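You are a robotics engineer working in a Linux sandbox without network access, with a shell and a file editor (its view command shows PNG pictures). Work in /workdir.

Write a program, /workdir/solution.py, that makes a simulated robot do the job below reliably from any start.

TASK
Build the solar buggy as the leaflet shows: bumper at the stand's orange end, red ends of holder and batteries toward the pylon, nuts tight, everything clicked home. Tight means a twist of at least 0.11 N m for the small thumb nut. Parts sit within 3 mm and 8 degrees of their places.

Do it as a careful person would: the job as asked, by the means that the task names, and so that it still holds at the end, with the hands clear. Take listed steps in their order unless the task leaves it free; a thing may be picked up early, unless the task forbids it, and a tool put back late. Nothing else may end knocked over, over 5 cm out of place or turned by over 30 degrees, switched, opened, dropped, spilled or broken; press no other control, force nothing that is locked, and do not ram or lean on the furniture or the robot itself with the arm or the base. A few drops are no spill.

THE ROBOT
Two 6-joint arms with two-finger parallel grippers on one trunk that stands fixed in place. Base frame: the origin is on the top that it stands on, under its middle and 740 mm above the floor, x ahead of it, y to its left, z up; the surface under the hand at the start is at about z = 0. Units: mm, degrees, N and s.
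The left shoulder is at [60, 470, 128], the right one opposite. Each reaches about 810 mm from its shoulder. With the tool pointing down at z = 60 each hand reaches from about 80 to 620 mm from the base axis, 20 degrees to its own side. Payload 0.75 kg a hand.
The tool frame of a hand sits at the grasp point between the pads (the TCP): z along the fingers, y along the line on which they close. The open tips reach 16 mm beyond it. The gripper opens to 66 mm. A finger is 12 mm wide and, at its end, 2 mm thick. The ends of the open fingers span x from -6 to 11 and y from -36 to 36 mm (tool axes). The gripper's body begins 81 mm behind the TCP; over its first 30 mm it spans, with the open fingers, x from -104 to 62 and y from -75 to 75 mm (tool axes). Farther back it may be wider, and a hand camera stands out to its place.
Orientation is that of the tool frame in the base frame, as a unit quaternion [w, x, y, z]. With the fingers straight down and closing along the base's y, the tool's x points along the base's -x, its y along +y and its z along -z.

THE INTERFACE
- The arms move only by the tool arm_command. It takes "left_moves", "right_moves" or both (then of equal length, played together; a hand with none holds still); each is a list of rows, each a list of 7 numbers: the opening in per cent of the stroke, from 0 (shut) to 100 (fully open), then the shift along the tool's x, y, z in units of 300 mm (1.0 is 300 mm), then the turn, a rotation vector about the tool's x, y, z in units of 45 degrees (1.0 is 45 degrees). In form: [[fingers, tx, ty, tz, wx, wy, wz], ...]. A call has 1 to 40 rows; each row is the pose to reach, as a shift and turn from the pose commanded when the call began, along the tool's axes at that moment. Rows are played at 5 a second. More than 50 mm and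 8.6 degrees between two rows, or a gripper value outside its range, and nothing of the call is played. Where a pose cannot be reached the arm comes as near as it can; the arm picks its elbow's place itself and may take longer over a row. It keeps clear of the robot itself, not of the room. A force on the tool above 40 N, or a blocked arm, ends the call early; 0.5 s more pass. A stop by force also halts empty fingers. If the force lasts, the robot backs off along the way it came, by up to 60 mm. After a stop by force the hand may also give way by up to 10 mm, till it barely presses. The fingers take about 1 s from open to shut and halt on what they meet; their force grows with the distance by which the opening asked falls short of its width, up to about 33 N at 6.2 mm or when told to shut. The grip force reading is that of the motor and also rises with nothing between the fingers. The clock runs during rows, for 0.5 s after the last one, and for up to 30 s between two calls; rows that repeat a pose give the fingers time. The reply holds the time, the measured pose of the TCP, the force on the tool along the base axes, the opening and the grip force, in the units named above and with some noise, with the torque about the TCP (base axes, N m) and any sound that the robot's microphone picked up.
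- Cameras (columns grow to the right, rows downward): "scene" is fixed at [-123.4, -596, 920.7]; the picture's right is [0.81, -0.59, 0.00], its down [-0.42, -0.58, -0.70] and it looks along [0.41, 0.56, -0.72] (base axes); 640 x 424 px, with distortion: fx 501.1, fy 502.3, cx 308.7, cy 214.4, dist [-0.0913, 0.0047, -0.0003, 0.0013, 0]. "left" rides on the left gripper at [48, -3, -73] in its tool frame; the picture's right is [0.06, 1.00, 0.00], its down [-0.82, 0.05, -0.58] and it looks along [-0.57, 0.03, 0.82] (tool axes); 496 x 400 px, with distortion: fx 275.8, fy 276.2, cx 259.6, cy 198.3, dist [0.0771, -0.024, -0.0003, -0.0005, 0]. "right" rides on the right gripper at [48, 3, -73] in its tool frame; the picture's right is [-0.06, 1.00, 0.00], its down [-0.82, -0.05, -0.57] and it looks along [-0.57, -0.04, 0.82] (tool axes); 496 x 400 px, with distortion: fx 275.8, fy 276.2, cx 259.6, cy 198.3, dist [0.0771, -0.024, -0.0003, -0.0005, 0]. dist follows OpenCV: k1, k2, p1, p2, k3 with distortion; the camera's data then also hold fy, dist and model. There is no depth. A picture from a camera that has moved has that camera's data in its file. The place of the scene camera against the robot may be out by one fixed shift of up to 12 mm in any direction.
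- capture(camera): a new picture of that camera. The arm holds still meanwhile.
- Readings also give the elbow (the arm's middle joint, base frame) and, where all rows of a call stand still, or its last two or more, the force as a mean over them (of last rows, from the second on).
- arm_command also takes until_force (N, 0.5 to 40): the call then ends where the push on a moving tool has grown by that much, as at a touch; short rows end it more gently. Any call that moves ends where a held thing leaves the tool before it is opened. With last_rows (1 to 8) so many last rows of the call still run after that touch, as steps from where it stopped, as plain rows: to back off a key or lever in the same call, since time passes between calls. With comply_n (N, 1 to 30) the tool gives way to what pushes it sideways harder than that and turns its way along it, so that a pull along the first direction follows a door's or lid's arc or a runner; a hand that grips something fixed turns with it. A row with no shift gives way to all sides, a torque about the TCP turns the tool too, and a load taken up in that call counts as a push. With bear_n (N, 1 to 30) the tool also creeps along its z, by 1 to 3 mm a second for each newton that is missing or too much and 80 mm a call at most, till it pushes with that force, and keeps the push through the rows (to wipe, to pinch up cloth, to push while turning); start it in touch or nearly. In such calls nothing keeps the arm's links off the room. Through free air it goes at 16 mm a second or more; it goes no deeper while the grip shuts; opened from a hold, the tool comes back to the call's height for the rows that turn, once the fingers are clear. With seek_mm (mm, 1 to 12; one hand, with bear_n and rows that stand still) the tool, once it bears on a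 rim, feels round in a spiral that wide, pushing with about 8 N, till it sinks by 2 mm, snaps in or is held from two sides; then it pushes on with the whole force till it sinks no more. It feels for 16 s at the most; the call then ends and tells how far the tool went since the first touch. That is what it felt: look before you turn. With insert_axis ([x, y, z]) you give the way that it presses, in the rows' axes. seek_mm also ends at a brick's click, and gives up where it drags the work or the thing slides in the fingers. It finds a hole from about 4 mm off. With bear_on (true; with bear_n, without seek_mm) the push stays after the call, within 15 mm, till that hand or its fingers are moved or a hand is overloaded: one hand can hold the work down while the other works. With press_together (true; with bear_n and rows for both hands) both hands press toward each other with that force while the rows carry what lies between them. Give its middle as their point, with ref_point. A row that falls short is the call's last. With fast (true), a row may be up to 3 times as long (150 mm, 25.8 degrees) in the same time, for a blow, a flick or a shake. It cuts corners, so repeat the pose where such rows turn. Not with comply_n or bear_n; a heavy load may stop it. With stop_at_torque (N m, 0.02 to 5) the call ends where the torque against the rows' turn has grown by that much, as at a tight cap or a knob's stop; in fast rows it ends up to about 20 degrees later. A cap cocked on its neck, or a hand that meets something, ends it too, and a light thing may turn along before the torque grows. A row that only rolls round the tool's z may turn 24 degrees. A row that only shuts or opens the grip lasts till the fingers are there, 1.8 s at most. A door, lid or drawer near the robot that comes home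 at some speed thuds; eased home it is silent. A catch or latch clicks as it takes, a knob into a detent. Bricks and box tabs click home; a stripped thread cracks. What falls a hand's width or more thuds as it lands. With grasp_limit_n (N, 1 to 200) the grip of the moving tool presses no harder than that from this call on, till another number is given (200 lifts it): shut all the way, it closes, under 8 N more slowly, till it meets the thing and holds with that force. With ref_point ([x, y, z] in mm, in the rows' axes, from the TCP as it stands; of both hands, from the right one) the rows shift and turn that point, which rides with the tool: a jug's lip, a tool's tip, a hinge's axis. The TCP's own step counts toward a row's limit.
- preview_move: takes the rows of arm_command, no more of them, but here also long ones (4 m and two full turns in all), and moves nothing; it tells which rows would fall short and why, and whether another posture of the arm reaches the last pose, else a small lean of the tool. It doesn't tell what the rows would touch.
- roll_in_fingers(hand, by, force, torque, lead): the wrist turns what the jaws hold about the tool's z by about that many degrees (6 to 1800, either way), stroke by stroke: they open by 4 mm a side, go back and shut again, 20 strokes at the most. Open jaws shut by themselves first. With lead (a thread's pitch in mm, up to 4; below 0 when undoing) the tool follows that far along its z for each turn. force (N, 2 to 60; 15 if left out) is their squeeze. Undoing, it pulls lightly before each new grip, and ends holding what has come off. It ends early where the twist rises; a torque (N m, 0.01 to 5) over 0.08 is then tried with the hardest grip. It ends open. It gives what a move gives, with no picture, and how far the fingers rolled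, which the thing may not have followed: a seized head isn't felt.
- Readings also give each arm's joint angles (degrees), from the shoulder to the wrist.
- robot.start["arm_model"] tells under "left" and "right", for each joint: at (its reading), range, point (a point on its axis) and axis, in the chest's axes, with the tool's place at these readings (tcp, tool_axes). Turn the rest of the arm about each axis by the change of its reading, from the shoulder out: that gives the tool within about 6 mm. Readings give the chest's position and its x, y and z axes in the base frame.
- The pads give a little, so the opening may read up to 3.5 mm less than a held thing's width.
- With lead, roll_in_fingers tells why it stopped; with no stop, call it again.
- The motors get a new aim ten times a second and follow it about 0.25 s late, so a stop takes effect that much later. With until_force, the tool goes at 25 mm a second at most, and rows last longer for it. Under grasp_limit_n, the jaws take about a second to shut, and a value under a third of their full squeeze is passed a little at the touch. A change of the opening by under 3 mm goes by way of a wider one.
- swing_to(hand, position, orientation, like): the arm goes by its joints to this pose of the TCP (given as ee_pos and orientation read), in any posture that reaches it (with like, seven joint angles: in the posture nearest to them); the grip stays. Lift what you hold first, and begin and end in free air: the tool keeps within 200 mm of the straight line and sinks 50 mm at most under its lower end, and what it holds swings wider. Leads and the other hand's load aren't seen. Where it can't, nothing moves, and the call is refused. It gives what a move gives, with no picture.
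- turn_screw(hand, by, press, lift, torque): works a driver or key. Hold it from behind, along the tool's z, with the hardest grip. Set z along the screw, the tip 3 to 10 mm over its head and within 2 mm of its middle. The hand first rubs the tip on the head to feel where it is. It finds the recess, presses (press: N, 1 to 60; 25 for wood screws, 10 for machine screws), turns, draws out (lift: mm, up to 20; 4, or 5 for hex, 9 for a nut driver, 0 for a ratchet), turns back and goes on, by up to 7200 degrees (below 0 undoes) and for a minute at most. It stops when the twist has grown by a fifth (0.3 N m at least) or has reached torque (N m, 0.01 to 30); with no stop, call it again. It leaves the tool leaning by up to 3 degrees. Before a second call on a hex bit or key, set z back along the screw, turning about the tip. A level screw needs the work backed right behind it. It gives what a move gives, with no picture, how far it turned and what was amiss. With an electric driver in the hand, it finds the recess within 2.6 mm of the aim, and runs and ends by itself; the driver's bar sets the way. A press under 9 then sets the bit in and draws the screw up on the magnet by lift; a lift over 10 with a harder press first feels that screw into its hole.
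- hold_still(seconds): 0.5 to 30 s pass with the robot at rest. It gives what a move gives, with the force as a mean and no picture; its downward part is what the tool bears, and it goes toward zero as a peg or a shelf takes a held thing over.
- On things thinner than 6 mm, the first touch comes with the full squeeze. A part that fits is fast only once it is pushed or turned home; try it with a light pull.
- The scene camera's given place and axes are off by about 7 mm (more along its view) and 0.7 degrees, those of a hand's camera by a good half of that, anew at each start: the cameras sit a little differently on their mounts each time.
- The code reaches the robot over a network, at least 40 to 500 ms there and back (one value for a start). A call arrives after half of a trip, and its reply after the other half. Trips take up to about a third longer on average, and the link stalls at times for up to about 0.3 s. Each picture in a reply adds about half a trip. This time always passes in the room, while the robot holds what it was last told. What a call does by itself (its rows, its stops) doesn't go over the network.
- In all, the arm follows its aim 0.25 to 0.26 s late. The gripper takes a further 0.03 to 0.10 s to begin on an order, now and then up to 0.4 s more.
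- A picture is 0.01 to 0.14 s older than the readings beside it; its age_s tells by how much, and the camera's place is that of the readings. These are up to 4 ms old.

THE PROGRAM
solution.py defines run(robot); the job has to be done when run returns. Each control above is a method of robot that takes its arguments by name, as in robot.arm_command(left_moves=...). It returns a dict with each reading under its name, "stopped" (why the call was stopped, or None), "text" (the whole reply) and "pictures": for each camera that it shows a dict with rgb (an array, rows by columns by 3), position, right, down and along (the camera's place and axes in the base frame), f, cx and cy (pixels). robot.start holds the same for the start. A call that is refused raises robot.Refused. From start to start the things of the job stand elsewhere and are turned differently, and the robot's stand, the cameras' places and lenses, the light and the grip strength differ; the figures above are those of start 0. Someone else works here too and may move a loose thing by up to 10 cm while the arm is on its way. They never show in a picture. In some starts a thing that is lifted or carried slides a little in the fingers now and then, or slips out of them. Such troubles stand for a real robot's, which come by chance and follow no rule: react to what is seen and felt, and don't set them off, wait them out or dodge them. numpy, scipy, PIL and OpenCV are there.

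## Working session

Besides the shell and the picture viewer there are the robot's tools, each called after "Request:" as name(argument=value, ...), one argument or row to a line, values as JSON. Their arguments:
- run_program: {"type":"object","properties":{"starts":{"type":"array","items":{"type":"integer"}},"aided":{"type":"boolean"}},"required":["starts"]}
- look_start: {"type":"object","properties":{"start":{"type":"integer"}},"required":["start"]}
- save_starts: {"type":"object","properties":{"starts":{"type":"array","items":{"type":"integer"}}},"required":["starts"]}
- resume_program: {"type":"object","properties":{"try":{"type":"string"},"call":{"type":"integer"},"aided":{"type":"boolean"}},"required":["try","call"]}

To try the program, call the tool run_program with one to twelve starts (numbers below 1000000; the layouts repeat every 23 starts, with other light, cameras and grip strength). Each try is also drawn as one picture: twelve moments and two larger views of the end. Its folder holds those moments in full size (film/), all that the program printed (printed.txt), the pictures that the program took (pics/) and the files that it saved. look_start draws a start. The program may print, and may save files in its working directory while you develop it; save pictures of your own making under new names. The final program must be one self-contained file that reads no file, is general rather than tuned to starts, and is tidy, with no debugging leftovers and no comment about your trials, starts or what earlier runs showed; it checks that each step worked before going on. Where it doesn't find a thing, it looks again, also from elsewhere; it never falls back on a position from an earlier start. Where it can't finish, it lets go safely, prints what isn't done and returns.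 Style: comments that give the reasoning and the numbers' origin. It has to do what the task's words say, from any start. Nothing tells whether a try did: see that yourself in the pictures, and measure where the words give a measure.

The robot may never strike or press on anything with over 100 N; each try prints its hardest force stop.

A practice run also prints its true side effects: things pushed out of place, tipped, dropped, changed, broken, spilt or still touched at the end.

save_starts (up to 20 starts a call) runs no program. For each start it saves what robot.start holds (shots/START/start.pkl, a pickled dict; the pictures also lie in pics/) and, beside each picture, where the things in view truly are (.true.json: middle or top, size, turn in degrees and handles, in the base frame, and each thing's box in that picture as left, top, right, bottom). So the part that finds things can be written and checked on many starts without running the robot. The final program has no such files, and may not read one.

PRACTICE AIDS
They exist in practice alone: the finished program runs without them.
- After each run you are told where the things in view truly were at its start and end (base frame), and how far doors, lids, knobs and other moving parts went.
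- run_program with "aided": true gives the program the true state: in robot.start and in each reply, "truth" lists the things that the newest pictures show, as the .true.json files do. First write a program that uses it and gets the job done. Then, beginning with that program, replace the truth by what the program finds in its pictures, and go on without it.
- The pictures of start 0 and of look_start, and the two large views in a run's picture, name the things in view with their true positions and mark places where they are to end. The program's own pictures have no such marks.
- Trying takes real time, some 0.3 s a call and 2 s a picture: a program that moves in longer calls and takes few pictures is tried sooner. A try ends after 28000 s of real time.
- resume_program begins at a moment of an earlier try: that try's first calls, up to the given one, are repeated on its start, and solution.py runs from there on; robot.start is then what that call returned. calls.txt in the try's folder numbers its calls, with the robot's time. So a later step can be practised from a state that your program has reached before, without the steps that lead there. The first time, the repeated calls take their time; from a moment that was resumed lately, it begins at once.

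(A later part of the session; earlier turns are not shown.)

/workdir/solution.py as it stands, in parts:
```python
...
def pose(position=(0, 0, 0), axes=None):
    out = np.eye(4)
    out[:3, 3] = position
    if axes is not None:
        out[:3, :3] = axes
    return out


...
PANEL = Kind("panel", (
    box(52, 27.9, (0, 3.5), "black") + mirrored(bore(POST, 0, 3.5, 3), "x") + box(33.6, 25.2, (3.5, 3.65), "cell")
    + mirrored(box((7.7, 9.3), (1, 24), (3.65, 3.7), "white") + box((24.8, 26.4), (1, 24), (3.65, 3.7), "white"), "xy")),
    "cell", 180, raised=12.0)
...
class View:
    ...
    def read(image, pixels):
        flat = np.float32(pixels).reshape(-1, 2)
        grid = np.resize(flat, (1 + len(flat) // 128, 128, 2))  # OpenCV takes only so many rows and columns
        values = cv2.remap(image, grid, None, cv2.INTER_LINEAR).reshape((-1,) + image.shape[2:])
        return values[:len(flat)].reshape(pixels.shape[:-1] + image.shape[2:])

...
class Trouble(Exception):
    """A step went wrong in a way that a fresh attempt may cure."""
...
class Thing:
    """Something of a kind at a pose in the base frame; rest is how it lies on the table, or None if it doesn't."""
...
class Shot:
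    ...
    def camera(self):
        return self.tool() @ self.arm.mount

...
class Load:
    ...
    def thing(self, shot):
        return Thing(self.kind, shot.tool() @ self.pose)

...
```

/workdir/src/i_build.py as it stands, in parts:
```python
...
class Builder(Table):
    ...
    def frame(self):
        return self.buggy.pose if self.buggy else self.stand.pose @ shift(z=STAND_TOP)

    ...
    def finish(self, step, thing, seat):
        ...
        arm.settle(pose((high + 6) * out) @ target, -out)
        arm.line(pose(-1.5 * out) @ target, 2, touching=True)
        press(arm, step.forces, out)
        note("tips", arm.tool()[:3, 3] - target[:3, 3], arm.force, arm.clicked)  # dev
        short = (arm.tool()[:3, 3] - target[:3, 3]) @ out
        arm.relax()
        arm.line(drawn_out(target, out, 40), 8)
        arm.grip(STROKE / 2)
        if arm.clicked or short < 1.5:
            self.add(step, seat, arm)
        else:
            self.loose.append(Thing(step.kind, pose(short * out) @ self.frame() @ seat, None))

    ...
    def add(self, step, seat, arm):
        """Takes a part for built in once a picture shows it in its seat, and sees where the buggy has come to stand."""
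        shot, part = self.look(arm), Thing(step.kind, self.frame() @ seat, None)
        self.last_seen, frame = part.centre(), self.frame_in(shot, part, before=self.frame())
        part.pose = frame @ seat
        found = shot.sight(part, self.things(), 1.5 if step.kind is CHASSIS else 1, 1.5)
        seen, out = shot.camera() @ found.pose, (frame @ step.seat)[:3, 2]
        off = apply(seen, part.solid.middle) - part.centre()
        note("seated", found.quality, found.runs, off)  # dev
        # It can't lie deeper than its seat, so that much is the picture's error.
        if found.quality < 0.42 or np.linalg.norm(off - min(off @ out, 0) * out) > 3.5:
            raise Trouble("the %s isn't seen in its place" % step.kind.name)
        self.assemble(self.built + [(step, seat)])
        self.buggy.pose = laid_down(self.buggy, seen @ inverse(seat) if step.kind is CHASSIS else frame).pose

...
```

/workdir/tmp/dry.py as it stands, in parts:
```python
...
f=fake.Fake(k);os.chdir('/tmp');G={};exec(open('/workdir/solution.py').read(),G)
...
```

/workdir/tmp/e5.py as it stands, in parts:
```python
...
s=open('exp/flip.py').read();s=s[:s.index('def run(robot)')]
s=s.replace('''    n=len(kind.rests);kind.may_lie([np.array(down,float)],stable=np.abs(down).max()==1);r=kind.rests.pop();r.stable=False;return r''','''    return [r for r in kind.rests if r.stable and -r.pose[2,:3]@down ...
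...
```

```bash
cd /workdir && grep -n "tried" src/*.py | grep -v "# dev" && python3 - <<'E'
p='src/i_build.py';s=open(p).read()
a='''            raise Trouble("the %s isn't seen in its place" % step.kind.name)
'''
b=a+'''        # The posts widen 2 mm above the spacers, and the panel may hang there. A picture errs in height by up to 1.3 mm,
        # perhaps always the same way, so it overrules the hand only for three picks (with their presses, 4 tries each).
        if step.kind is PANEL and off @ out > 1.3 and len(self.tried) <= 12:
            print("the panel hangs above the spacers; trying again")
            self.loose.append(Thing(PANEL, pose(2 * out) @ self.frame() @ seat, None))
            return
'''
assert s.count(a)==1;s=s.replace(a,b)
a='''        if arm.clicked or short < 1.5:
'''
b='''        # Where a part without a catch goes no farther at the sixth pick, the 3 mm that the task allows have to do.
        if arm.clicked or short < (3 if len(self.tried) > 22 and not step.clicks else 1.5):
'''
assert s.count(a)==1;s=s.replace(a,b)
open(p,'w').write(s)
E
python3 build.py && diff tmp/solution_044.py solution.py; sed -n 1,40p tmp/dry.py
```

```text
src/_head.py:9:4. A part that has been moved or has slipped is looked for, in any pose, and the step is tried afresh.
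src/f_world.py:274:    candidates, tried = [], []
src/f_world.py:279:        if sum(close(other, 15, 360) for other in tried) >= 6 or len(tried) >= 30 or any(
src/f_world.py:282:        tried.append(thing)
src/g_plan.py:143:    """Tells how near points come to the things and the clutter on the table. tried: hand poses used in this step so far."""
src/g_plan.py:145:    def __init__(self, things, layers, tried=()):
src/g_plan.py:146:        self.things, self.layers, self.tried, self._openings = things, layers, tried, {}
src/g_plan.py:279:    repeats = sum(np.linalg.norm(twist_between(tool, other) / np.repeat([15, 14 * DEG], 3)) < 1 for other in room.tried)
src/h_table.py:30:        self.busy, self.tried = None, []
src/h_table.py:37:        return Room(self.things(*without) + [ROBOT] + wall, self.layers, self.tried)
src/i_build.py:140:        self.tried.append(start.part @ hold)
src/i_build.py:369:        self.tried.append(end.part @ end.grasp.pose)
src/i_build.py:416:        self.tried.append(self.frame() @ hold)
src/i_build.py:522:        done, presses, troubled, troubles, self.tried = len(self.built) + 1, 0, False, collections.Counter(), []
2627c2627,2628
<         if arm.clicked or short < 1.5:
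---
>         # Where a part without a catch goes no farther at the sixth pick, the 3 mm that the task allows have to do.
>         if arm.clicked or short < (3 if len(self.tried) > 22 and not step.clicks else 1.5):
2661a2663,2668
>         # The posts widen 2 mm above the spacers, and the panel may hang there. A picture errs in height by up to 1.3 mm,
>         # perhaps always the same way, so it overrules the hand only for three picks (with their presses, 4 tries each).
>         if step.kind is PANEL and off @ out > 1.3 and len(self.tried) <= 12:
>             print("the panel hangs above the spacers; trying again")
>             self.loose.append(Thing(PANEL, pose(2 * out) @ self.frame() @ seat, None))
>             return
# dry run of the dev solution on the kinematic stand-in, with fits that always agree
import sys,os,pickle
k=int(sys.argv[1]) if len(sys.argv)>1 else 0
from x6 import *
import fake
f=fake.Fake(k);os.chdir('/tmp');G={};exec(open('/workdir/solution.py').read(),G)
def survey(self):
    E,TW,TH,L,H=CH[k];T=[G['Thing'](G['ALLK'][n],p,*([None] if n=='battery' and p[2,3]>1 else [])) for n,p in TH];self.stand=T[0];self.loose=T[1:];self.leaflets=[G['Thing'](G['leaflet'](w),p) for w,p in L];self.heights=H;self.layers=G['Room'].layered(H)
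    for a in self.arms:a.glide(a.solve(G['hand_pose'](a,*G['PARK'])))
G['Table'].survey=survey;G['STATE']=None
G['fit']=lambda view,solid,guess,*a,**k:G['Fit'](guess,np.eye(6),.8,100)
G['Load'].has_slid=lambda *a:False
def loc(shots,kind,known,H,near=None): return .8,G['Thing'](kind,G['pose'](np.r_[near[:2],0])@LASTP[0],kind.rests[0])
LASTP=[np.eye(4)];G['locate']=loc
G['Shot'].colour_match=lambda *a:1.
og=G['Arm'].grip;opick=G['Builder'].pick;W=[0]
def pick(self,thing,start): W[0]=start.grasp.width;return opick(self,thing,start)
G['Builder'].pick=pick
oc=f.arm_command
def ac(**k):
    r=oc(**k)
    for n in ('left','right'):
        if r[n+'_finger_gap']<.1:r[n+'_finger_gap']=W[0]-1
    return r
f.arm_command=ac
G['run'](f);print(os.popen('grep -c . /tmp/log.txt; grep -A12 Traceback /tmp/log.txt; tail -n 12 /tmp/log.txt').read(),f.calls,round(f.t))
```

```bash
cd /workdir && cp solution.py tmp/solution_046.py && mkdir -p tmp/src_046 && cp src/*.py tmp/src_046/ && cat > tmp/dry46.py <<'E'
import sys,os,inspect
src=open('/workdir/tmp/dry.py').read()
src=src.replace("G['run'](f);","""
osight=G['Shot'].sight
def sight(self,thing,*a,**k):
    r=osight(self,thing,*a,**k)
    if thing.kind is G['PANEL'] and inspect.stack()[1].function=='add':
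        c=self.camera();r=G['Fit'](G['inverse'](c)@G['shift'](z=2)@c@r.pose,np.eye(6),.8,100)
    return r
G['Shot'].sight=sight
G['run'](f);print(f.calls,round(f.t));0 and """)
exec(src)
E
cd tmp && time python3 dry46.py 4 2>&1 | tail -20
```

```text
Traceback (most recent call last):
  File "/workdir/tmp/dry46.py", line 12, in <module>
    exec(src)
    ~~~~^^^^^
  File "<string>", line 34, in <module>
  File "<string>", line 2755, in run
  File "<string>", line 8, in survey
KeyError: 'ALLK'
real	0m1.055s
user	0m1.041s
sys	0m0.109s
```

```bash
cd /workdir && grep -n "ALLK" -r exp/dev.py tmp/*.py | head -5; sed -i "s|^exec(src)|src=src.replace(\"def survey(self):\",\"G['ALLK']={v.name:v for v in G.values() if isinstance(v,G['Kind']) and v is not G['BARE_STAND']}\\\\ndef survey(self):\");exec(src)|" tmp/dry46.py && cd tmp && time python3 dry46.py 4 2>&1 | tail -20
```

```text
exp/dev.py:26:ALLK={k.name:k for k in PARTS+[STAND]}
exp/dev.py:35:    th=lambda n,p,r:Thing(ALLK[n],p,None if r is None else ALLK[n].laid_out if r<0 or (r==0 and n=='panel' and p[2,3]>6) else ALLK[n].rests[r])
tmp/dev_sol.py:2795:ALLK={k.name:k for k in PARTS+[STAND]}
tmp/dev_sol.py:2804:    th=lambda n,p,r:Thing(ALLK[n],p,None if r is None else ALLK[n].laid_out if r<0 or (r==0 and n=='panel' and p[2,3]>6) else ALLK[n].rests[r])
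tmp/dry.py:8:    E,TW,TH,L,H=CH[k];T=[G['Thing'](G['ALLK'][n],p,*([None] if n=='battery' and p[2,3]>1 else [])) for n,p in TH];self.stand=T[0];self.loose=T[1:];self.leaflets=[G['Thing'](G['leaflet'](w),p) for w,p in L];self.heights=H;self.layers=G['Room'].layered(H)
the panel hangs above the spacers; trying again
the panel hangs above the spacers; trying again
the panel hangs above the spacers; trying again
the panel hangs above the spacers; trying again
the panel hangs above the spacers; trying again
the panel hangs above the spacers; trying again
the panel hangs above the spacers; trying again
the panel hangs above the spacers; trying again
the panel hangs above the spacers; trying again
The buggy is built.
617 1591
real	1m34.366s
user	1m35.567s
sys	0m0.140s
```

```bash
cd /workdir && cmp solution.py tmp/solution_046.py
```

```text
(no output)
```

Request:
run_program(
  starts=[153,154,156,157,160,161,163,168,172,174,178,188],
  aided=false,
)

```text
start 153: the program ran to its end; ended at 1913 s after 880 calls; force stops 0; side effects: none; picture: runs/046_start153/film.png
truly, at the start (base frame, mm): buggy chassis middle [472.0, -50.0, 28.0], turned -90.0 degrees; wheel axle middle [182.0, 51.0, 22.0], turned 7.0 degrees; wheel axle middle [192.0, 320.0, 22.0], turned 107.0 degrees; panel spacer middle [266.0, -77.0, 18.0], turned 8.0 degrees; panel spacer middle [187.0, -127.0, 18.0], turned 12.0 degrees; roof panel middle [467.0, -251.0, 14.0], turned -83.0 degrees; buggy motor middle [397.0, -327.0, 8.0], turned -176.0 degrees; axle keeper middle [333.0, 190.0, 5.0], turned -159.0 degrees; axle keeper middle [215.0, -45.0, 5.0], turned 145.0 degrees; bumper middle [382.0, 251.0, 7.0], turned -80.0 degrees; twin cell holder middle [433.0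, 144.0, 9.0], turned -60.0 degrees; solar battery middle [394.0, 4.0, 7.0], turned 54.0 degrees; solar battery middle [485.0, 320.0, 7.0], turned -16.0 degrees; switch block middle [237.0, -130.0, 9.0], turned 134.0 degrees; small thumb nut middle [262.0, -236.0, 7.0], turned 59.0 degrees; small thumb nut middle [250.0, -433.0, 7.0], turned 87.0 degrees
truly, at the end (base frame, mm): buggy chassis middle [335.0, -60.0, 48.0], turned -90.0 degrees; wheel axle middle [334.0, -146.0, 31.0], turned -90.0 degrees; wheel axle middle [335.0, 35.0, 31.0], turned -90.0 degrees; panel spacer middle [335.0, -17.0, 42.0], turned 107.0 degrees; roof panel middle [334.0, -59.0, 62.0], turned -90.0 degrees; buggy motor middle [334.0, 11.0, 92.0], turned -180.0 degrees; axle keeper middle [335.0, 36.0, 43.0], turned 90.0 degrees; axle keeper middle [335.0, -146.0, 43.0], turned 90.0 degrees; bumper middle [335.0, -169.0, 31.0], turned -90.0 degrees; twin cell holder middle [335.0, -58.0, 33.0], turned -90.0 degrees; solar battery middle [319.0, -59.0, 34.0], turned -89.0 degrees; small thumb nut middle [335.0, -100.0, 70.0], turned -130.0 degrees; small thumb nut middle [335.0, -16.0, 70.0], turned -68.0 degrees; motor pylon middle [335.0, 8.0, 58.0], turned 90.0 degrees; saddle clip middle [335.0, 8.0, 94.0], turned -91.0 degrees; pusher propeller middle [334.0, 31.0, 92.0], turned 0.0 degrees
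the battery isn't where it was; trying again
The buggy is built.

start 154: the program ran to its end; ended at 2468 s after 1035 calls; force stops 0; side effects: none; picture: runs/046_start154/film.png
truly, at the start (base frame, mm): buggy chassis middle [420.0, -56.0, 28.0], turned -97.0 degrees; wheel axle middle [559.0, 309.0, 22.0], turned -152.0 degrees; wheel axle middle [107.0, 171.0, 22.0], turned 156.0 degrees; panel spacer middle [82.0, -138.0, 18.0], turned 93.0 degrees; panel spacer middle [176.0, -67.0, 18.0], turned 121.0 degrees; roof panel middle [435.0, -238.0, 14.0], turned -90.0 degrees; buggy motor middle [225.0, -200.0, 8.0], turned -140.0 degrees; axle keeper middle [255.0, 117.0, 5.0], turned 71.0 degrees; axle keeper middle [335.0, 103.0, 5.0], turned -8.0 degrees; bumper middle [235.0, 238.0, 7.0], turned -142.0 degrees; twin cell holder middle [426.0, 131.0, 9.0], turned 7.0 degrees; solar battery middle [430.0, 322.0, 7.0], turned 163.0 degrees; solar battery middle [212.0, 4.0, 7.0], turned -128.0 degrees; switch block middle [347.0, -161.0, 9.0], turned 90.0 degrees; small thumb nut middle [197.0, -251.0, 7.0], turned 58.0 degrees; small thumb nut middle [300.0, -323.0, 7.0], turned 67.0 degrees
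truly, at the end (base frame, mm): buggy chassis middle [285.0, -60.0, 48.0], turned -90.0 degrees; wheel axle middle [285.0, 36.0, 31.0], turned -90.0 degrees; wheel axle middle [285.0, -147.0, 31.0], turned 90.0 degrees; panel spacer middle [285.0, -16.0, 42.0], turned -67.0 degrees; panel spacer middle [285.0, -100.0, 42.0], turned -82.0 degrees; roof panel middle [284.0, -58.0, 62.0], turned 90.0 degrees; buggy motor middle [284.0, 11.0, 92.0], turned 179.0 degrees; axle keeper middle [285.0, 36.0, 43.0], turned -90.0 degrees; axle keeper middle [285.0, -146.0, 43.0], turned -90.0 degrees; bumper middle [285.0, -168.0, 31.0], turned 90.0 degrees; twin cell holder middle [285.0, -58.0, 33.0], turned -91.0 degrees; solar battery middle [270.0, -58.0, 34.0], turned -89.0 degrees; small thumb nut middle [285.0, -16.0, 70.0], turned -125.0 degrees; small thumb nut middle [285.0, -100.0, 70.0], turned -70.0 degrees; motor pylon middle [285.0, 8.0, 58.0], turned 89.0 degrees; saddle clip middle [285.0, 8.0, 94.0], turned 89.0 degrees
the pylon isn't where it was; trying again
The buggy is built.

start 156: the program ran to its end; ended at 1726 s after 825 calls; force stops 0; side effects: none; picture: runs/046_start156/film.png
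truly, at the start (base frame, mm): buggy chassis middle [453.0, -56.0, 28.0], turned -98.0 degrees; wheel axle middle [211.0, 199.0, 22.0], turned -85.0 degrees; wheel axle middle [222.0, 49.0, 22.0], turned 158.0 degrees; panel spacer middle [162.0, -235.0, 18.0], turned -65.0 degrees; panel spacer middle [558.0, -315.0, 18.0], turned -79.0 degrees; roof panel middle [476.0, -276.0, 14.0], turned -90.0 degrees; buggy motor middle [404.0, -317.0, 8.0], turned -162.0 degrees; axle keeper middle [321.0, 113.0, 5.0], turned -77.0 degrees; axle keeper middle [402.0, 128.0, 5.0], turned -141.0 degrees; bumper middle [287.0, 278.0, 7.0], turned -11.0 degrees; twin cell holder middle [505.0, 155.0, 9.0], turned -87.0 degrees; solar battery middle [618.0, 205.0, 7.0], turned -136.0 degrees; solar battery middle [416.0, 260.0, 7.0], turned -92.0 degrees; small thumb nut middle [358.0, -265.0, 7.0], turned 88.0 degrees; small thumb nut middle [299.0, -400.0, 7.0], turned -38.0 degrees; saddle clip middle [203.0, -76.0, 10.0], turned 41.0 degrees
truly, at the end (base frame, mm): buggy chassis middle [335.0, -60.0, 48.0], turned -90.0 degrees; wheel axle middle [335.0, 36.0, 31.0], turned 90.0 degrees; wheel axle middle [335.0, -147.0, 31.0], turned 90.0 degrees; panel spacer middle [335.0, -16.0, 42.0], turned 149.0 degrees; panel spacer middle [335.0, -101.0, 42.0], turned -46.0 degrees; roof panel middle [336.0, -58.0, 62.0], turned 90.0 degrees; buggy motor middle [335.0, 11.0, 92.0], turned -180.0 degrees; axle keeper middle [335.0, 36.0, 43.0], turned -90.0 degrees; axle keeper middle [335.0, -146.0, 43.0], turned 90.0 degrees; bumper middle [335.0, -168.0, 31.0], turned -90.0 degrees; twin cell holder middle [335.0, -58.0, 33.0], turned -90.0 degrees; solar battery middle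 [320.0, -58.0, 34.0], turned -89.0 degrees; switch block middle [335.0, -121.0, 33.0], turned -90.0 degrees; small thumb nut middle [335.0, -100.0, 70.0], turned -109.0 degrees; small thumb nut middle [335.0, -16.0, 70.0], turned 157.0 degrees; motor pylon middle [335.0, 8.0, 58.0], turned -90.0 degrees
The buggy is built.

start 157: the program ran to its end; ended at 2057 s after 939 calls; force stops 0; side effects: none; picture: runs/046_start157/film.png
truly, at the start (base frame, mm): buggy chassis middle [455.0, 40.0, 28.0], turned -90.0 degrees; wheel axle middle [209.0, 14.0, 22.0], turned 171.0 degrees; wheel axle middle [260.0, 281.0, 22.0], turned 121.0 degrees; panel spacer middle [392.0, 89.0, 18.0], turned 138.0 degrees; panel spacer middle [311.0, -273.0, 18.0], turned 55.0 degrees; roof panel middle [483.0, -144.0, 14.0], turned -88.0 degrees; buggy motor middle [442.0, -239.0, 8.0], turned 153.0 degrees; axle keeper middle [391.0, 279.0, 5.0], turned 12.0 degrees; axle keeper middle [214.0, 115.0, 5.0], turned 76.0 degrees; bumper middle [267.0, 390.0, 7.0], turned 147.0 degrees; twin cell holder middle [482.0, 210.0, 9.0], turned -106.0 degrees; solar battery middle [409.0, 199.0, 7.0], turned -174.0 degrees; solar battery middle [519.0, 416.0, 7.0], turned 17.0 degrees; switch block middle [384.0, -195.0, 9.0], turned 57.0 degrees; small thumb nut middle [221.0, -91.0, 7.0], turned -60.0 degrees; small thumb nut middle [150.0, -270.0, 7.0], turned 125.0 degrees
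truly, at the end (base frame, mm): buggy chassis middle [335.0, 40.0, 48.0], turned -90.0 degrees; wheel axle middle [334.0, -46.0, 31.0], turned -90.0 degrees; wheel axle middle [334.0, 136.0, 31.0], turned -90.0 degrees; panel spacer middle [334.0, 83.0, 42.0], turned 124.0 degrees; panel spacer middle [335.0, 0.0, 42.0], turned -75.0 degrees; roof panel middle [335.0, 42.0, 62.0], turned -90.0 degrees; buggy motor middle [334.0, 111.0, 92.0], turned 180.0 degrees; axle keeper middle [335.0, 136.0, 43.0], turned 90.0 degrees; axle keeper middle [335.0, -46.0, 43.0], turned -90.0 degrees; bumper middle [335.0, -68.0, 31.0], turned 90.0 degrees; twin cell holder middle [335.0, 42.0, 33.0], turned -90.0 degrees; solar battery middle [320.0, 42.0, 34.0], turned -90.0 degrees; switch block middle [335.0, -21.0, 33.0], turned 91.0 degrees; small thumb nut middle [335.0, 0.0, 70.0], turned -100.0 degrees; small thumb nut middle [335.0, 84.0, 70.0], turned -100.0 degrees; motor pylon middle [335.0, 108.0, 58.0], turned -90.0 degrees
the pylon isn't where it was; trying again
the motor isn't where it was; trying again
The buggy is built.

start 160: the program ran to its end; ended at 2462 s after 968 calls; force stops 0; side effects: none; picture: runs/046_start160/film.png
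truly, at the start (base frame, mm): buggy chassis middle [441.0, -2.0, 28.0], turned -90.0 degrees; wheel axle middle [130.0, 264.0, 22.0], turned -78.0 degrees; wheel axle middle [140.0, -37.0, 22.0], turned 122.0 degrees; panel spacer middle [368.0, -62.0, 18.0], turned -165.0 degrees; panel spacer middle [360.0, 111.0, 18.0], turned -91.0 degrees; roof panel middle [429.0, -210.0, 14.0], turned -93.0 degrees; buggy motor middle [332.0, -314.0, 8.0], turned 152.0 degrees; axle keeper middle [126.0, 345.0, 5.0], turned -16.0 degrees; axle keeper middle [559.0, 248.0, 5.0], turned 179.0 degrees; twin cell holder middle [424.0, 169.0, 9.0], turned -102.0 degrees; solar battery middle [330.0, 221.0, 7.0], turned 8.0 degrees; switch block middle [183.0, -372.0, 9.0], turned 63.0 degrees; small thumb nut middle [270.0, -170.0, 7.0], turned 131.0 degrees; small thumb nut middle [55.0, -114.0, 7.0], turned -83.0 degrees; motor pylon middle [274.0, -254.0, 34.0], turned -115.0 degrees; saddle clip middle [224.0, -155.0, 10.0], turned -66.0 degrees
truly, at the end (base frame, mm): buggy chassis middle [285.0, -10.0, 48.0], turned -90.0 degrees; wheel axle middle [285.0, 86.0, 31.0], turned 90.0 degrees; wheel axle middle [285.0, -97.0, 31.0], turned -90.0 degrees; panel spacer middle [284.0, 33.0, 42.0], turned -19.0 degrees; roof panel middle [284.0, -8.0, 62.0], turned 90.0 degrees; buggy motor middle [284.0, 61.0, 92.0], turned 180.0 degrees; axle keeper middle [284.0, 86.0, 43.0], turned -90.0 degrees; axle keeper middle [285.0, -96.0, 43.0], turned -90.0 degrees; bumper middle [285.0, -118.0, 31.0], turned 90.0 degrees; twin cell holder middle [285.0, -8.0, 33.0], turned -90.0 degrees; solar battery middle [269.0, -8.0, 34.0], turned -91.0 degrees; small thumb nut middle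 [285.0, -50.0, 70.0], turned -122.0 degrees; small thumb nut middle [284.0, 34.0, 70.0], turned 21.0 degrees; motor pylon middle [284.0, 58.0, 58.0], turned -90.0 degrees; saddle clip middle [284.0, 58.0, 94.0], turned 90.0 degrees; pusher propeller middle [284.0, 81.0, 92.0], turned 0.0 degrees
stopped in row 11 (right hand): the held thing left the tool; the commanded pose is now the measured one; trying again
the axle isn't where it was; trying again
The buggy is built.

start 161: the program ran to its end; ended at 2097 s after 958 calls; force stops 0; side effects: none; picture: runs/046_start161/film.png
truly, at the start (base frame, mm): buggy chassis middle [131.0, -4.0, 28.0], turned -107.0 degrees; wheel axle middle [457.0, -68.0, 22.0], turned 79.0 degrees; wheel axle middle [236.0, 334.0, 22.0], turned 5.0 degrees; panel spacer middle [381.0, -124.0, 18.0], turned -143.0 degrees; panel spacer middle [363.0, -348.0, 18.0], turned 139.0 degrees; roof panel middle [475.0, -174.0, 14.0], turned -101.0 degrees; buggy motor middle [310.0, -315.0, 8.0], turned -155.0 degrees; axle keeper middle [239.0, 150.0, 5.0], turned -107.0 degrees; axle keeper middle [463.0, 408.0, 5.0], turned -172.0 degrees; bumper middle [392.0, 253.0, 7.0], turned -142.0 degrees; twin cell holder middle [485.0, 143.0, 9.0], turned 113.0 degrees; solar battery middle [470.0, 45.0, 7.0], turned -18.0 degrees; solar battery middle [351.0, 157.0, 7.0], turned -68.0 degrees; switch block middle [529.0, -280.0, 9.0], turned -120.0 degrees; small thumb nut middle [261.0, -95.0, 7.0], turned -117.0 degrees; small thumb nut middle [371.0, -201.0, 7.0], turned -34.0 degrees
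truly, at the end (base frame, mm): buggy chassis middle [335.0, -10.0, 48.0], turned -90.0 degrees; wheel axle middle [334.0, -96.0, 31.0], turned 90.0 degrees; wheel axle middle [335.0, 86.0, 31.0], turned -90.0 degrees; panel spacer middle [335.0, 34.0, 42.0], turned 37.0 degrees; roof panel middle [334.0, -8.0, 62.0], turned 90.0 degrees; buggy motor middle [334.0, 61.0, 92.0], turned -180.0 degrees; axle keeper middle [335.0, -96.0, 43.0], turned -90.0 degrees; axle keeper middle [335.0, 86.0, 43.0], turned -90.0 degrees; bumper middle [335.0, -118.0, 31.0], turned -90.0 degrees; twin cell holder middle [335.0, -8.0, 33.0], turned -90.0 degrees; solar battery middle [320.0, -8.0, 34.0], turned -90.0 degrees; small thumb nut middle [335.0, -50.0, 70.0], turned 42.0 degrees; small thumb nut middle [335.0, 34.0, 70.0], turned 115.0 degrees; motor pylon middle [335.0, 58.0, 58.0], turned 90.0 degrees; saddle clip middle [335.0, 58.0, 94.0], turned 90.0 degrees; pusher propeller middle [334.0, 81.0, 92.0], turned -180.0 degrees
The buggy is built.

start 163: the program ran to its end; ended at 2299 s after 933 calls; force stops 0; side effects: none; picture: runs/046_start163/film.png
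truly, at the start (base frame, mm): buggy chassis middle [397.0, 23.0, 28.0], turned -89.0 degrees; wheel axle middle [250.0, 204.0, 22.0], turned -55.0 degrees; wheel axle middle [84.0, 263.0, 22.0], turned 97.0 degrees; panel spacer middle [215.0, -131.0, 18.0], turned -77.0 degrees; panel spacer middle [390.0, -268.0, 18.0], turned 128.0 degrees; roof panel middle [442.0, -172.0, 14.0], turned -88.0 degrees; buggy motor middle [375.0, -184.0, 8.0], turned 177.0 degrees; axle keeper middle [85.0, 45.0, 5.0], turned -107.0 degrees; axle keeper middle [564.0, 254.0, 5.0], turned -41.0 degrees; bumper middle [367.0, 262.0, 7.0], turned -176.0 degrees; twin cell holder middle [440.0, 190.0, 9.0], turned -90.0 degrees; solar battery middle [491.0, 244.0, 7.0], turned 94.0 degrees; solar battery middle [210.0, 38.0, 7.0], turned 8.0 degrees; switch block middle [120.0, -90.0, 9.0], turned -74.0 degrees; small thumb nut middle [226.0, -181.0, 7.0], turned -36.0 degrees; small thumb nut middle [222.0, -254.0, 7.0], turned -157.0 degrees
truly, at the end (base frame, mm): buggy chassis middle [285.0, -10.0, 48.0], turned -90.0 degrees; wheel axle middle [285.0, -96.0, 31.0], turned 91.0 degrees; wheel axle middle [285.0, 86.0, 31.0], turned -90.0 degrees; panel spacer middle [285.0, 34.0, 42.0], turned 148.0 degrees; panel spacer middle [285.0, -50.0, 42.0], turned -161.0 degrees; roof panel middle [284.0, -8.0, 62.0], turned 90.0 degrees; buggy motor middle [284.0, 62.0, 92.0], turned -180.0 degrees; axle keeper middle [285.0, -96.0, 43.0], turned 90.0 degrees; axle keeper middle [285.0, 86.0, 43.0], turned 90.0 degrees; bumper middle [285.0, -118.0, 31.0], turned 90.0 degrees; twin cell holder middle [285.0, -8.0, 33.0], turned -90.0 degrees; solar battery middle [270.0, -8.0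, 34.0], turned -90.0 degrees; switch block middle [285.0, -71.0, 33.0], turned -90.0 degrees; small thumb nut middle [285.0, -50.0, 70.0], turned 60.0 degrees; small thumb nut middle [285.0, 34.0, 70.0], turned -23.0 degrees; motor pylon middle [285.0, 58.0, 58.0], turned -90.0 degrees
there is no clear way for the left arm; trying again
there is no clear way for the left arm; trying again
the nut isn't where it was; trying again
The buggy is built.

start 168: the program ran to its end; ended at 2214 s after 961 calls; force stops 0; side effects: none; picture: runs/046_start168/film.png
truly, at the start (base frame, mm): buggy chassis middle [444.0, 67.0, 28.0], turned -96.0 degrees; wheel axle middle [213.0, 73.0, 22.0], turned 140.0 degrees; wheel axle middle [266.0, 361.0, 22.0], turned -5.0 degrees; panel spacer middle [524.0, -203.0, 18.0], turned -175.0 degrees; panel spacer middle [362.0, -274.0, 18.0], turned 64.0 degrees; roof panel middle [465.0, -169.0, 14.0], turned -92.0 degrees; buggy motor middle [287.0, -90.0, 8.0], turned -149.0 degrees; axle keeper middle [132.0, 306.0, 5.0], turned -145.0 degrees; axle keeper middle [646.0, 338.0, 5.0], turned -110.0 degrees; bumper middle [479.0, 279.0, 7.0], turned -60.0 degrees; twin cell holder middle [376.0, 265.0, 9.0], turned -74.0 degrees; solar battery middle [394.0, 370.0, 7.0], turned 86.0 degrees; solar battery middle [509.0, 170.0, 7.0], turned -88.0 degrees; switch block middle [216.0, -39.0, 9.0], turned 7.0 degrees; small thumb nut middle [296.0, -147.0, 7.0], turned 137.0 degrees; small thumb nut middle [397.0, -232.0, 7.0], turned -32.0 degrees
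truly, at the end (base frame, mm): buggy chassis middle [335.0, 40.0, 48.0], turned -90.0 degrees; wheel axle middle [335.0, -46.0, 31.0], turned -90.0 degrees; wheel axle middle [334.0, 136.0, 31.0], turned 90.0 degrees; panel spacer middle [335.0, 0.0, 42.0], turned -62.0 degrees; roof panel middle [334.0, 42.0, 62.0], turned -90.0 degrees; buggy motor middle [334.0, 111.0, 92.0], turned -180.0 degrees; axle keeper middle [335.0, -46.0, 43.0], turned 90.0 degrees; axle keeper middle [335.0, 136.0, 43.0], turned -89.0 degrees; bumper middle [335.0, -68.0, 31.0], turned 90.0 degrees; twin cell holder middle [335.0, 42.0, 33.0], turned -90.0 degrees; solar battery middle [320.0, 42.0, 34.0], turned -90.0 degrees; switch block middle [335.0, -21.0, 33.0], turned -90.0 degrees; small thumb nut middle [335.0, 84.0, 70.0], turned -39.0 degrees; small thumb nut middle [335.0, 0.0, 70.0], turned 150.0 degrees; motor pylon middle [335.0, 108.0, 58.0], turned 90.0 degrees; saddle clip middle [335.0, 108.0, 94.0], turned 91.0 degrees
the keeper isn't where it was; trying again
The buggy is built.

start 172: the program ran to its end; ended at 2088 s after 975 calls; force stops 0; side effects: none; picture: runs/046_start172/film.png
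truly, at the start (base frame, mm): buggy chassis middle [480.0, -6.0, 28.0], turned -86.0 degrees; wheel axle middle [197.0, -74.0, 22.0], turned 1.0 degrees; wheel axle middle [192.0, 288.0, 22.0], turned 68.0 degrees; panel spacer middle [259.0, 59.0, 18.0], turned -157.0 degrees; roof panel middle [472.0, -196.0, 14.0], turned -83.0 degrees; buggy motor middle [390.0, -308.0, 8.0], turned -174.0 degrees; axle keeper middle [104.0, -11.0, 5.0], turned 134.0 degrees; axle keeper middle [230.0, 166.0, 5.0], turned -88.0 degrees; bumper middle [307.0, 207.0, 7.0], turned -122.0 degrees; twin cell holder middle [456.0, 210.0, 9.0], turned -80.0 degrees; solar battery middle [528.0, 372.0, 7.0], turned 93.0 degrees; solar battery middle [298.0, 314.0, 7.0], turned 13.0 degrees; switch block middle [451.0, -288.0, 9.0], turned 3.0 degrees; small thumb nut middle [101.0, -91.0, 7.0], turned -165.0 degrees; small thumb nut middle [315.0, -229.0, 7.0], turned -124.0 degrees; motor pylon middle [389.0, -120.0, 34.0], turned -136.0 degrees
truly, at the end (base frame, mm): buggy chassis middle [335.0, -10.0, 48.0], turned -90.0 degrees; wheel axle middle [334.0, -96.0, 31.0], turned 90.0 degrees; wheel axle middle [334.0, 86.0, 31.0], turned -90.0 degrees; panel spacer middle [335.0, -50.0, 42.0], turned -113.0 degrees; roof panel middle [334.0, -8.0, 62.0], turned -90.0 degrees; buggy motor middle [334.0, 62.0, 92.0], turned -180.0 degrees; axle keeper middle [335.0, -96.0, 43.0], turned -90.0 degrees; axle keeper middle [334.0, 86.0, 43.0], turned 91.0 degrees; bumper middle [335.0, -118.0, 31.0], turned 90.0 degrees; twin cell holder middle [335.0, -8.0, 33.0], turned -90.0 degrees; solar battery middle [320.0, -8.0, 34.0], turned -90.0 degrees; switch block middle [335.0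, -71.0, 33.0], turned 90.0 degrees; small thumb nut middle [335.0, -50.0, 70.0], turned -47.0 degrees; small thumb nut middle [334.0, 34.0, 70.0], turned 74.0 degrees; motor pylon middle [334.0, 58.0, 58.0], turned 90.0 degrees; saddle clip middle [334.0, 58.0, 94.0], turned 90.0 degrees
The buggy is built.

start 174: the program ran to its end; ended at 2102 s after 956 calls; force stops 0; side effects: none; picture: runs/046_start174/film.png
truly, at the start (base frame, mm): buggy chassis middle [405.0, -60.0, 28.0], turned -90.0 degrees; wheel axle middle [112.0, -24.0, 22.0], turned 20.0 degrees; wheel axle middle [85.0, 136.0, 22.0], turned 139.0 degrees; panel spacer middle [117.0, -112.0, 18.0], turned -68.0 degrees; panel spacer middle [168.0, 70.0, 18.0], turned -132.0 degrees; roof panel middle [443.0, -242.0, 14.0], turned -88.0 degrees; buggy motor middle [295.0, -289.0, 8.0], turned 142.0 degrees; axle keeper middle [210.0, -43.0, 5.0], turned -92.0 degrees; axle keeper middle [259.0, 165.0, 5.0], turned 143.0 degrees; bumper middle [227.0, 271.0, 7.0], turned -134.0 degrees; twin cell holder middle [409.0, 147.0, 9.0], turned 40.0 degrees; solar battery middle [439.0, 353.0, 7.0], turned -44.0 degrees; solar battery middle [554.0, 236.0, 7.0], turned -176.0 degrees; switch block middle [169.0, -109.0, 9.0], turned -24.0 degrees; small thumb nut middle [168.0, -175.0, 7.0], turned 67.0 degrees; motor pylon middle [232.0, -231.0, 34.0], turned 29.0 degrees
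truly, at the end (base frame, mm): buggy chassis middle [285.0, -60.0, 48.0], turned -90.0 degrees; wheel axle middle [285.0, -146.0, 31.0], turned -90.0 degrees; wheel axle middle [285.0, 36.0, 31.0], turned -90.0 degrees; panel spacer middle [285.0, -17.0, 42.0], turned -37.0 degrees; roof panel middle [285.0, -58.0, 62.0], turned 90.0 degrees; buggy motor middle [284.0, 11.0, 92.0], turned 180.0 degrees; axle keeper middle [285.0, -146.0, 43.0], turned 90.0 degrees; axle keeper middle [285.0, 36.0, 43.0], turned 90.0 degrees; bumper middle [285.0, -168.0, 31.0], turned -90.0 degrees; twin cell holder middle [285.0, -58.0, 33.0], turned -90.0 degrees; solar battery middle [270.0, -58.0, 34.0], turned -90.0 degrees; small thumb nut middle [285.0, -100.0, 70.0], turned -124.0 degrees; small thumb nut middle [285.0, -16.0, 70.0], turned 158.0 degrees; motor pylon middle [285.0, 8.0, 58.0], turned 90.0 degrees; saddle clip middle [285.0, 8.0, 94.0], turned -90.0 degrees; pusher propeller middle [284.0, 31.0, 92.0], turned -1.0 degrees
The buggy is built.

start 178: the program ran to its end; ended at 2170 s after 926 calls; force stops 0; side effects: none; picture: runs/046_start178/film.png
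truly, at the start (base frame, mm): buggy chassis middle [463.0, -28.0, 28.0], turned -88.0 degrees; wheel axle middle [263.0, 176.0, 22.0], turned 110.0 degrees; wheel axle middle [152.0, 72.0, 22.0], turned 61.0 degrees; panel spacer middle [186.0, 7.0, 18.0], turned 159.0 degrees; panel spacer middle [186.0, -146.0, 18.0], turned 108.0 degrees; roof panel middle [481.0, -218.0, 14.0], turned -85.0 degrees; buggy motor middle [452.0, -348.0, 8.0], turned 152.0 degrees; axle keeper middle [628.0, 180.0, 5.0], turned -69.0 degrees; axle keeper middle [465.0, 357.0, 5.0], turned 16.0 degrees; bumper middle [279.0, 304.0, 7.0], turned 160.0 degrees; twin cell holder middle [459.0, 144.0, 9.0], turned -102.0 degrees; solar battery middle [573.0, 332.0, 7.0], turned 89.0 degrees; solar battery middle [384.0, 105.0, 7.0], turned -97.0 degrees; switch block middle [404.0, -244.0, 9.0], turned 80.0 degrees; small thumb nut middle [217.0, -36.0, 7.0], turned -104.0 degrees; small thumb nut middle [222.0, -199.0, 7.0], turned 135.0 degrees
truly, at the end (base frame, mm): buggy chassis middle [335.0, -60.0, 48.0], turned -90.0 degrees; wheel axle middle [334.0, 35.0, 31.0], turned -90.0 degrees; wheel axle middle [335.0, -147.0, 31.0], turned 90.0 degrees; panel spacer middle [335.0, -100.0, 42.0], turned -35.0 degrees; roof panel middle [335.0, -58.0, 62.0], turned 90.0 degrees; buggy motor middle [335.0, 12.0, 92.0], turned -180.0 degrees; axle keeper middle [335.0, 36.0, 43.0], turned -89.0 degrees; axle keeper middle [335.0, -146.0, 43.0], turned 90.0 degrees; bumper middle [335.0, -168.0, 31.0], turned 90.0 degrees; twin cell holder middle [335.0, -58.0, 33.0], turned -90.0 degrees; solar battery middle [320.0, -58.0, 34.0], turned -90.0 degrees; solar battery middle [350.0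, -58.0, 35.0], turned -90.0 degrees; small thumb nut middle [335.0, -100.0, 70.0], turned -108.0 degrees; small thumb nut middle [335.0, -16.0, 70.0], turned -56.0 degrees; motor pylon middle [335.0, 8.0, 58.0], turned -90.0 degrees; saddle clip middle [335.0, 8.0, 94.0], turned -89.0 degrees
The buggy is built.

start 188: the program ran to its end; ended at 3234 s after 1392 calls; force stops 0; side effects: none; picture: runs/046_start188/film.png
truly, at the start (base frame, mm): buggy chassis middle [470.0, -26.0, 28.0], turned -83.0 degrees; wheel axle middle [289.0, 147.0, 22.0], turned -93.0 degrees; wheel axle middle [193.0, 51.0, 22.0], turned 23.0 degrees; panel spacer middle [273.0, -239.0, 18.0], turned 61.0 degrees; panel spacer middle [214.0, -74.0, 18.0], turned 158.0 degrees; roof panel middle [466.0, -216.0, 14.0], turned -88.0 degrees; buggy motor middle [303.0, -348.0, 8.0], turned -145.0 degrees; axle keeper middle [561.0, 324.0, 5.0], turned -164.0 degrees; axle keeper middle [157.0, 161.0, 5.0], turned -101.0 degrees; bumper middle [333.0, 216.0, 7.0], turned -65.0 degrees; twin cell holder middle [665.0, 190.0, 9.0], turned -8.0 degrees; solar battery middle [384.0, 58.0, 7.0], turned 134.0 degrees; solar battery middle [497.0, 364.0, 7.0], turned -90.0 degrees; switch block middle [223.0, -131.0, 9.0], turned 13.0 degrees; small thumb nut middle [375.0, -201.0, 7.0], turned 142.0 degrees; small thumb nut middle [355.0, -340.0, 7.0], turned -100.0 degrees
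truly, at the end (base frame, mm): buggy chassis middle [335.0, -60.0, 48.0], turned -90.0 degrees; wheel axle middle [335.0, 36.0, 31.0], turned 90.0 degrees; wheel axle middle [336.0, -147.0, 31.0], turned 90.0 degrees; panel spacer middle [335.0, -16.0, 42.0], turned -73.0 degrees; roof panel middle [335.0, -58.0, 62.0], turned 90.0 degrees; buggy motor middle [334.0, 12.0, 92.0], turned -180.0 degrees; axle keeper middle [335.0, 36.0, 43.0], turned -90.0 degrees; axle keeper middle [335.0, -146.0, 43.0], turned -90.0 degrees; bumper middle [335.0, -168.0, 31.0], turned -90.0 degrees; twin cell holder middle [335.0, -58.0, 33.0], turned -90.0 degrees; solar battery middle [320.0, -58.0, 34.0], turned -90.0 degrees; small thumb nut middle [335.0, -16.0, 70.0], turned 17.0 degrees; motor pylon middle [335.0, 8.0, 58.0], turned 90.0 degrees; saddle clip middle [335.0, 8.0, 94.0], turned -90.0 degrees; pusher propeller middle [334.0, 31.0, 92.0], turned 179.0 degrees; blue scoop middle [344.0, 398.0, 26.0], turned -90.0 degrees
the stand can't be made out; trying again
the battery isn't where it was; trying again
the holder isn't where it was; trying again
a catch has let go; pressing the parts home again
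The buggy is built.
```

```bash
cd /workdir && python3 - <<'E'
import glob,cv2,numpy as np,os
S=[153,154,156,157,160,161,163,168,172,174,178,188]
tiles=[]
for s in S:
    p=sorted(glob.glob(f'runs/046_start{s}/pics/*.png'),key=lambda f:int(os.path.basename(f).split('_')[0]))
    im=cv2.imread(p[-1]);im=cv2.resize(im,(496,400));cv2.putText(im,f'{s} {os.path.basename(p[-1])}',(5,20),0,.6,(0,255,255),2);tiles.append(im)
cv2.imwrite('tmp/end46_hand.png',np.vstack([np.hstack(tiles[i:i+4]) for i in (0,4,8)]))
print(os.listdir('runs/046_start153/film'))
tiles=[]
for s in S:
    p=sorted(glob.glob(f'runs/046_start{s}/film/*.png'));p=[f for f in p if os.path.basename(f)[:2]=='11'][0]
    im=cv2.imread(p);h,w=im.shape[:2]
    c=im[int(.3*h):int(.72*h),int(.32*w):int(.66*w)]
    c=cv2.resize(c,(496,400),interpolation=cv2.INTER_CUBIC);cv2.putText(c,f'{s}',(5,20),0,.6,(0,255,255),2);tiles.append(c)
cv2.imwrite('tmp/end46_scene.png',np.vstack([np.hstack(tiles[i:i+4]) for i in (0,4,8)]))
E
```

```text
['09_1390s.png', '06_651s.png', '11_1913s.png', '03_210s.png', '00_0s.png', '01_58s.png', '04_306s.png', '07_964s.png', '02_129s.png', '08_1132s.png', '05_472s.png', '10_1623s.png']
```

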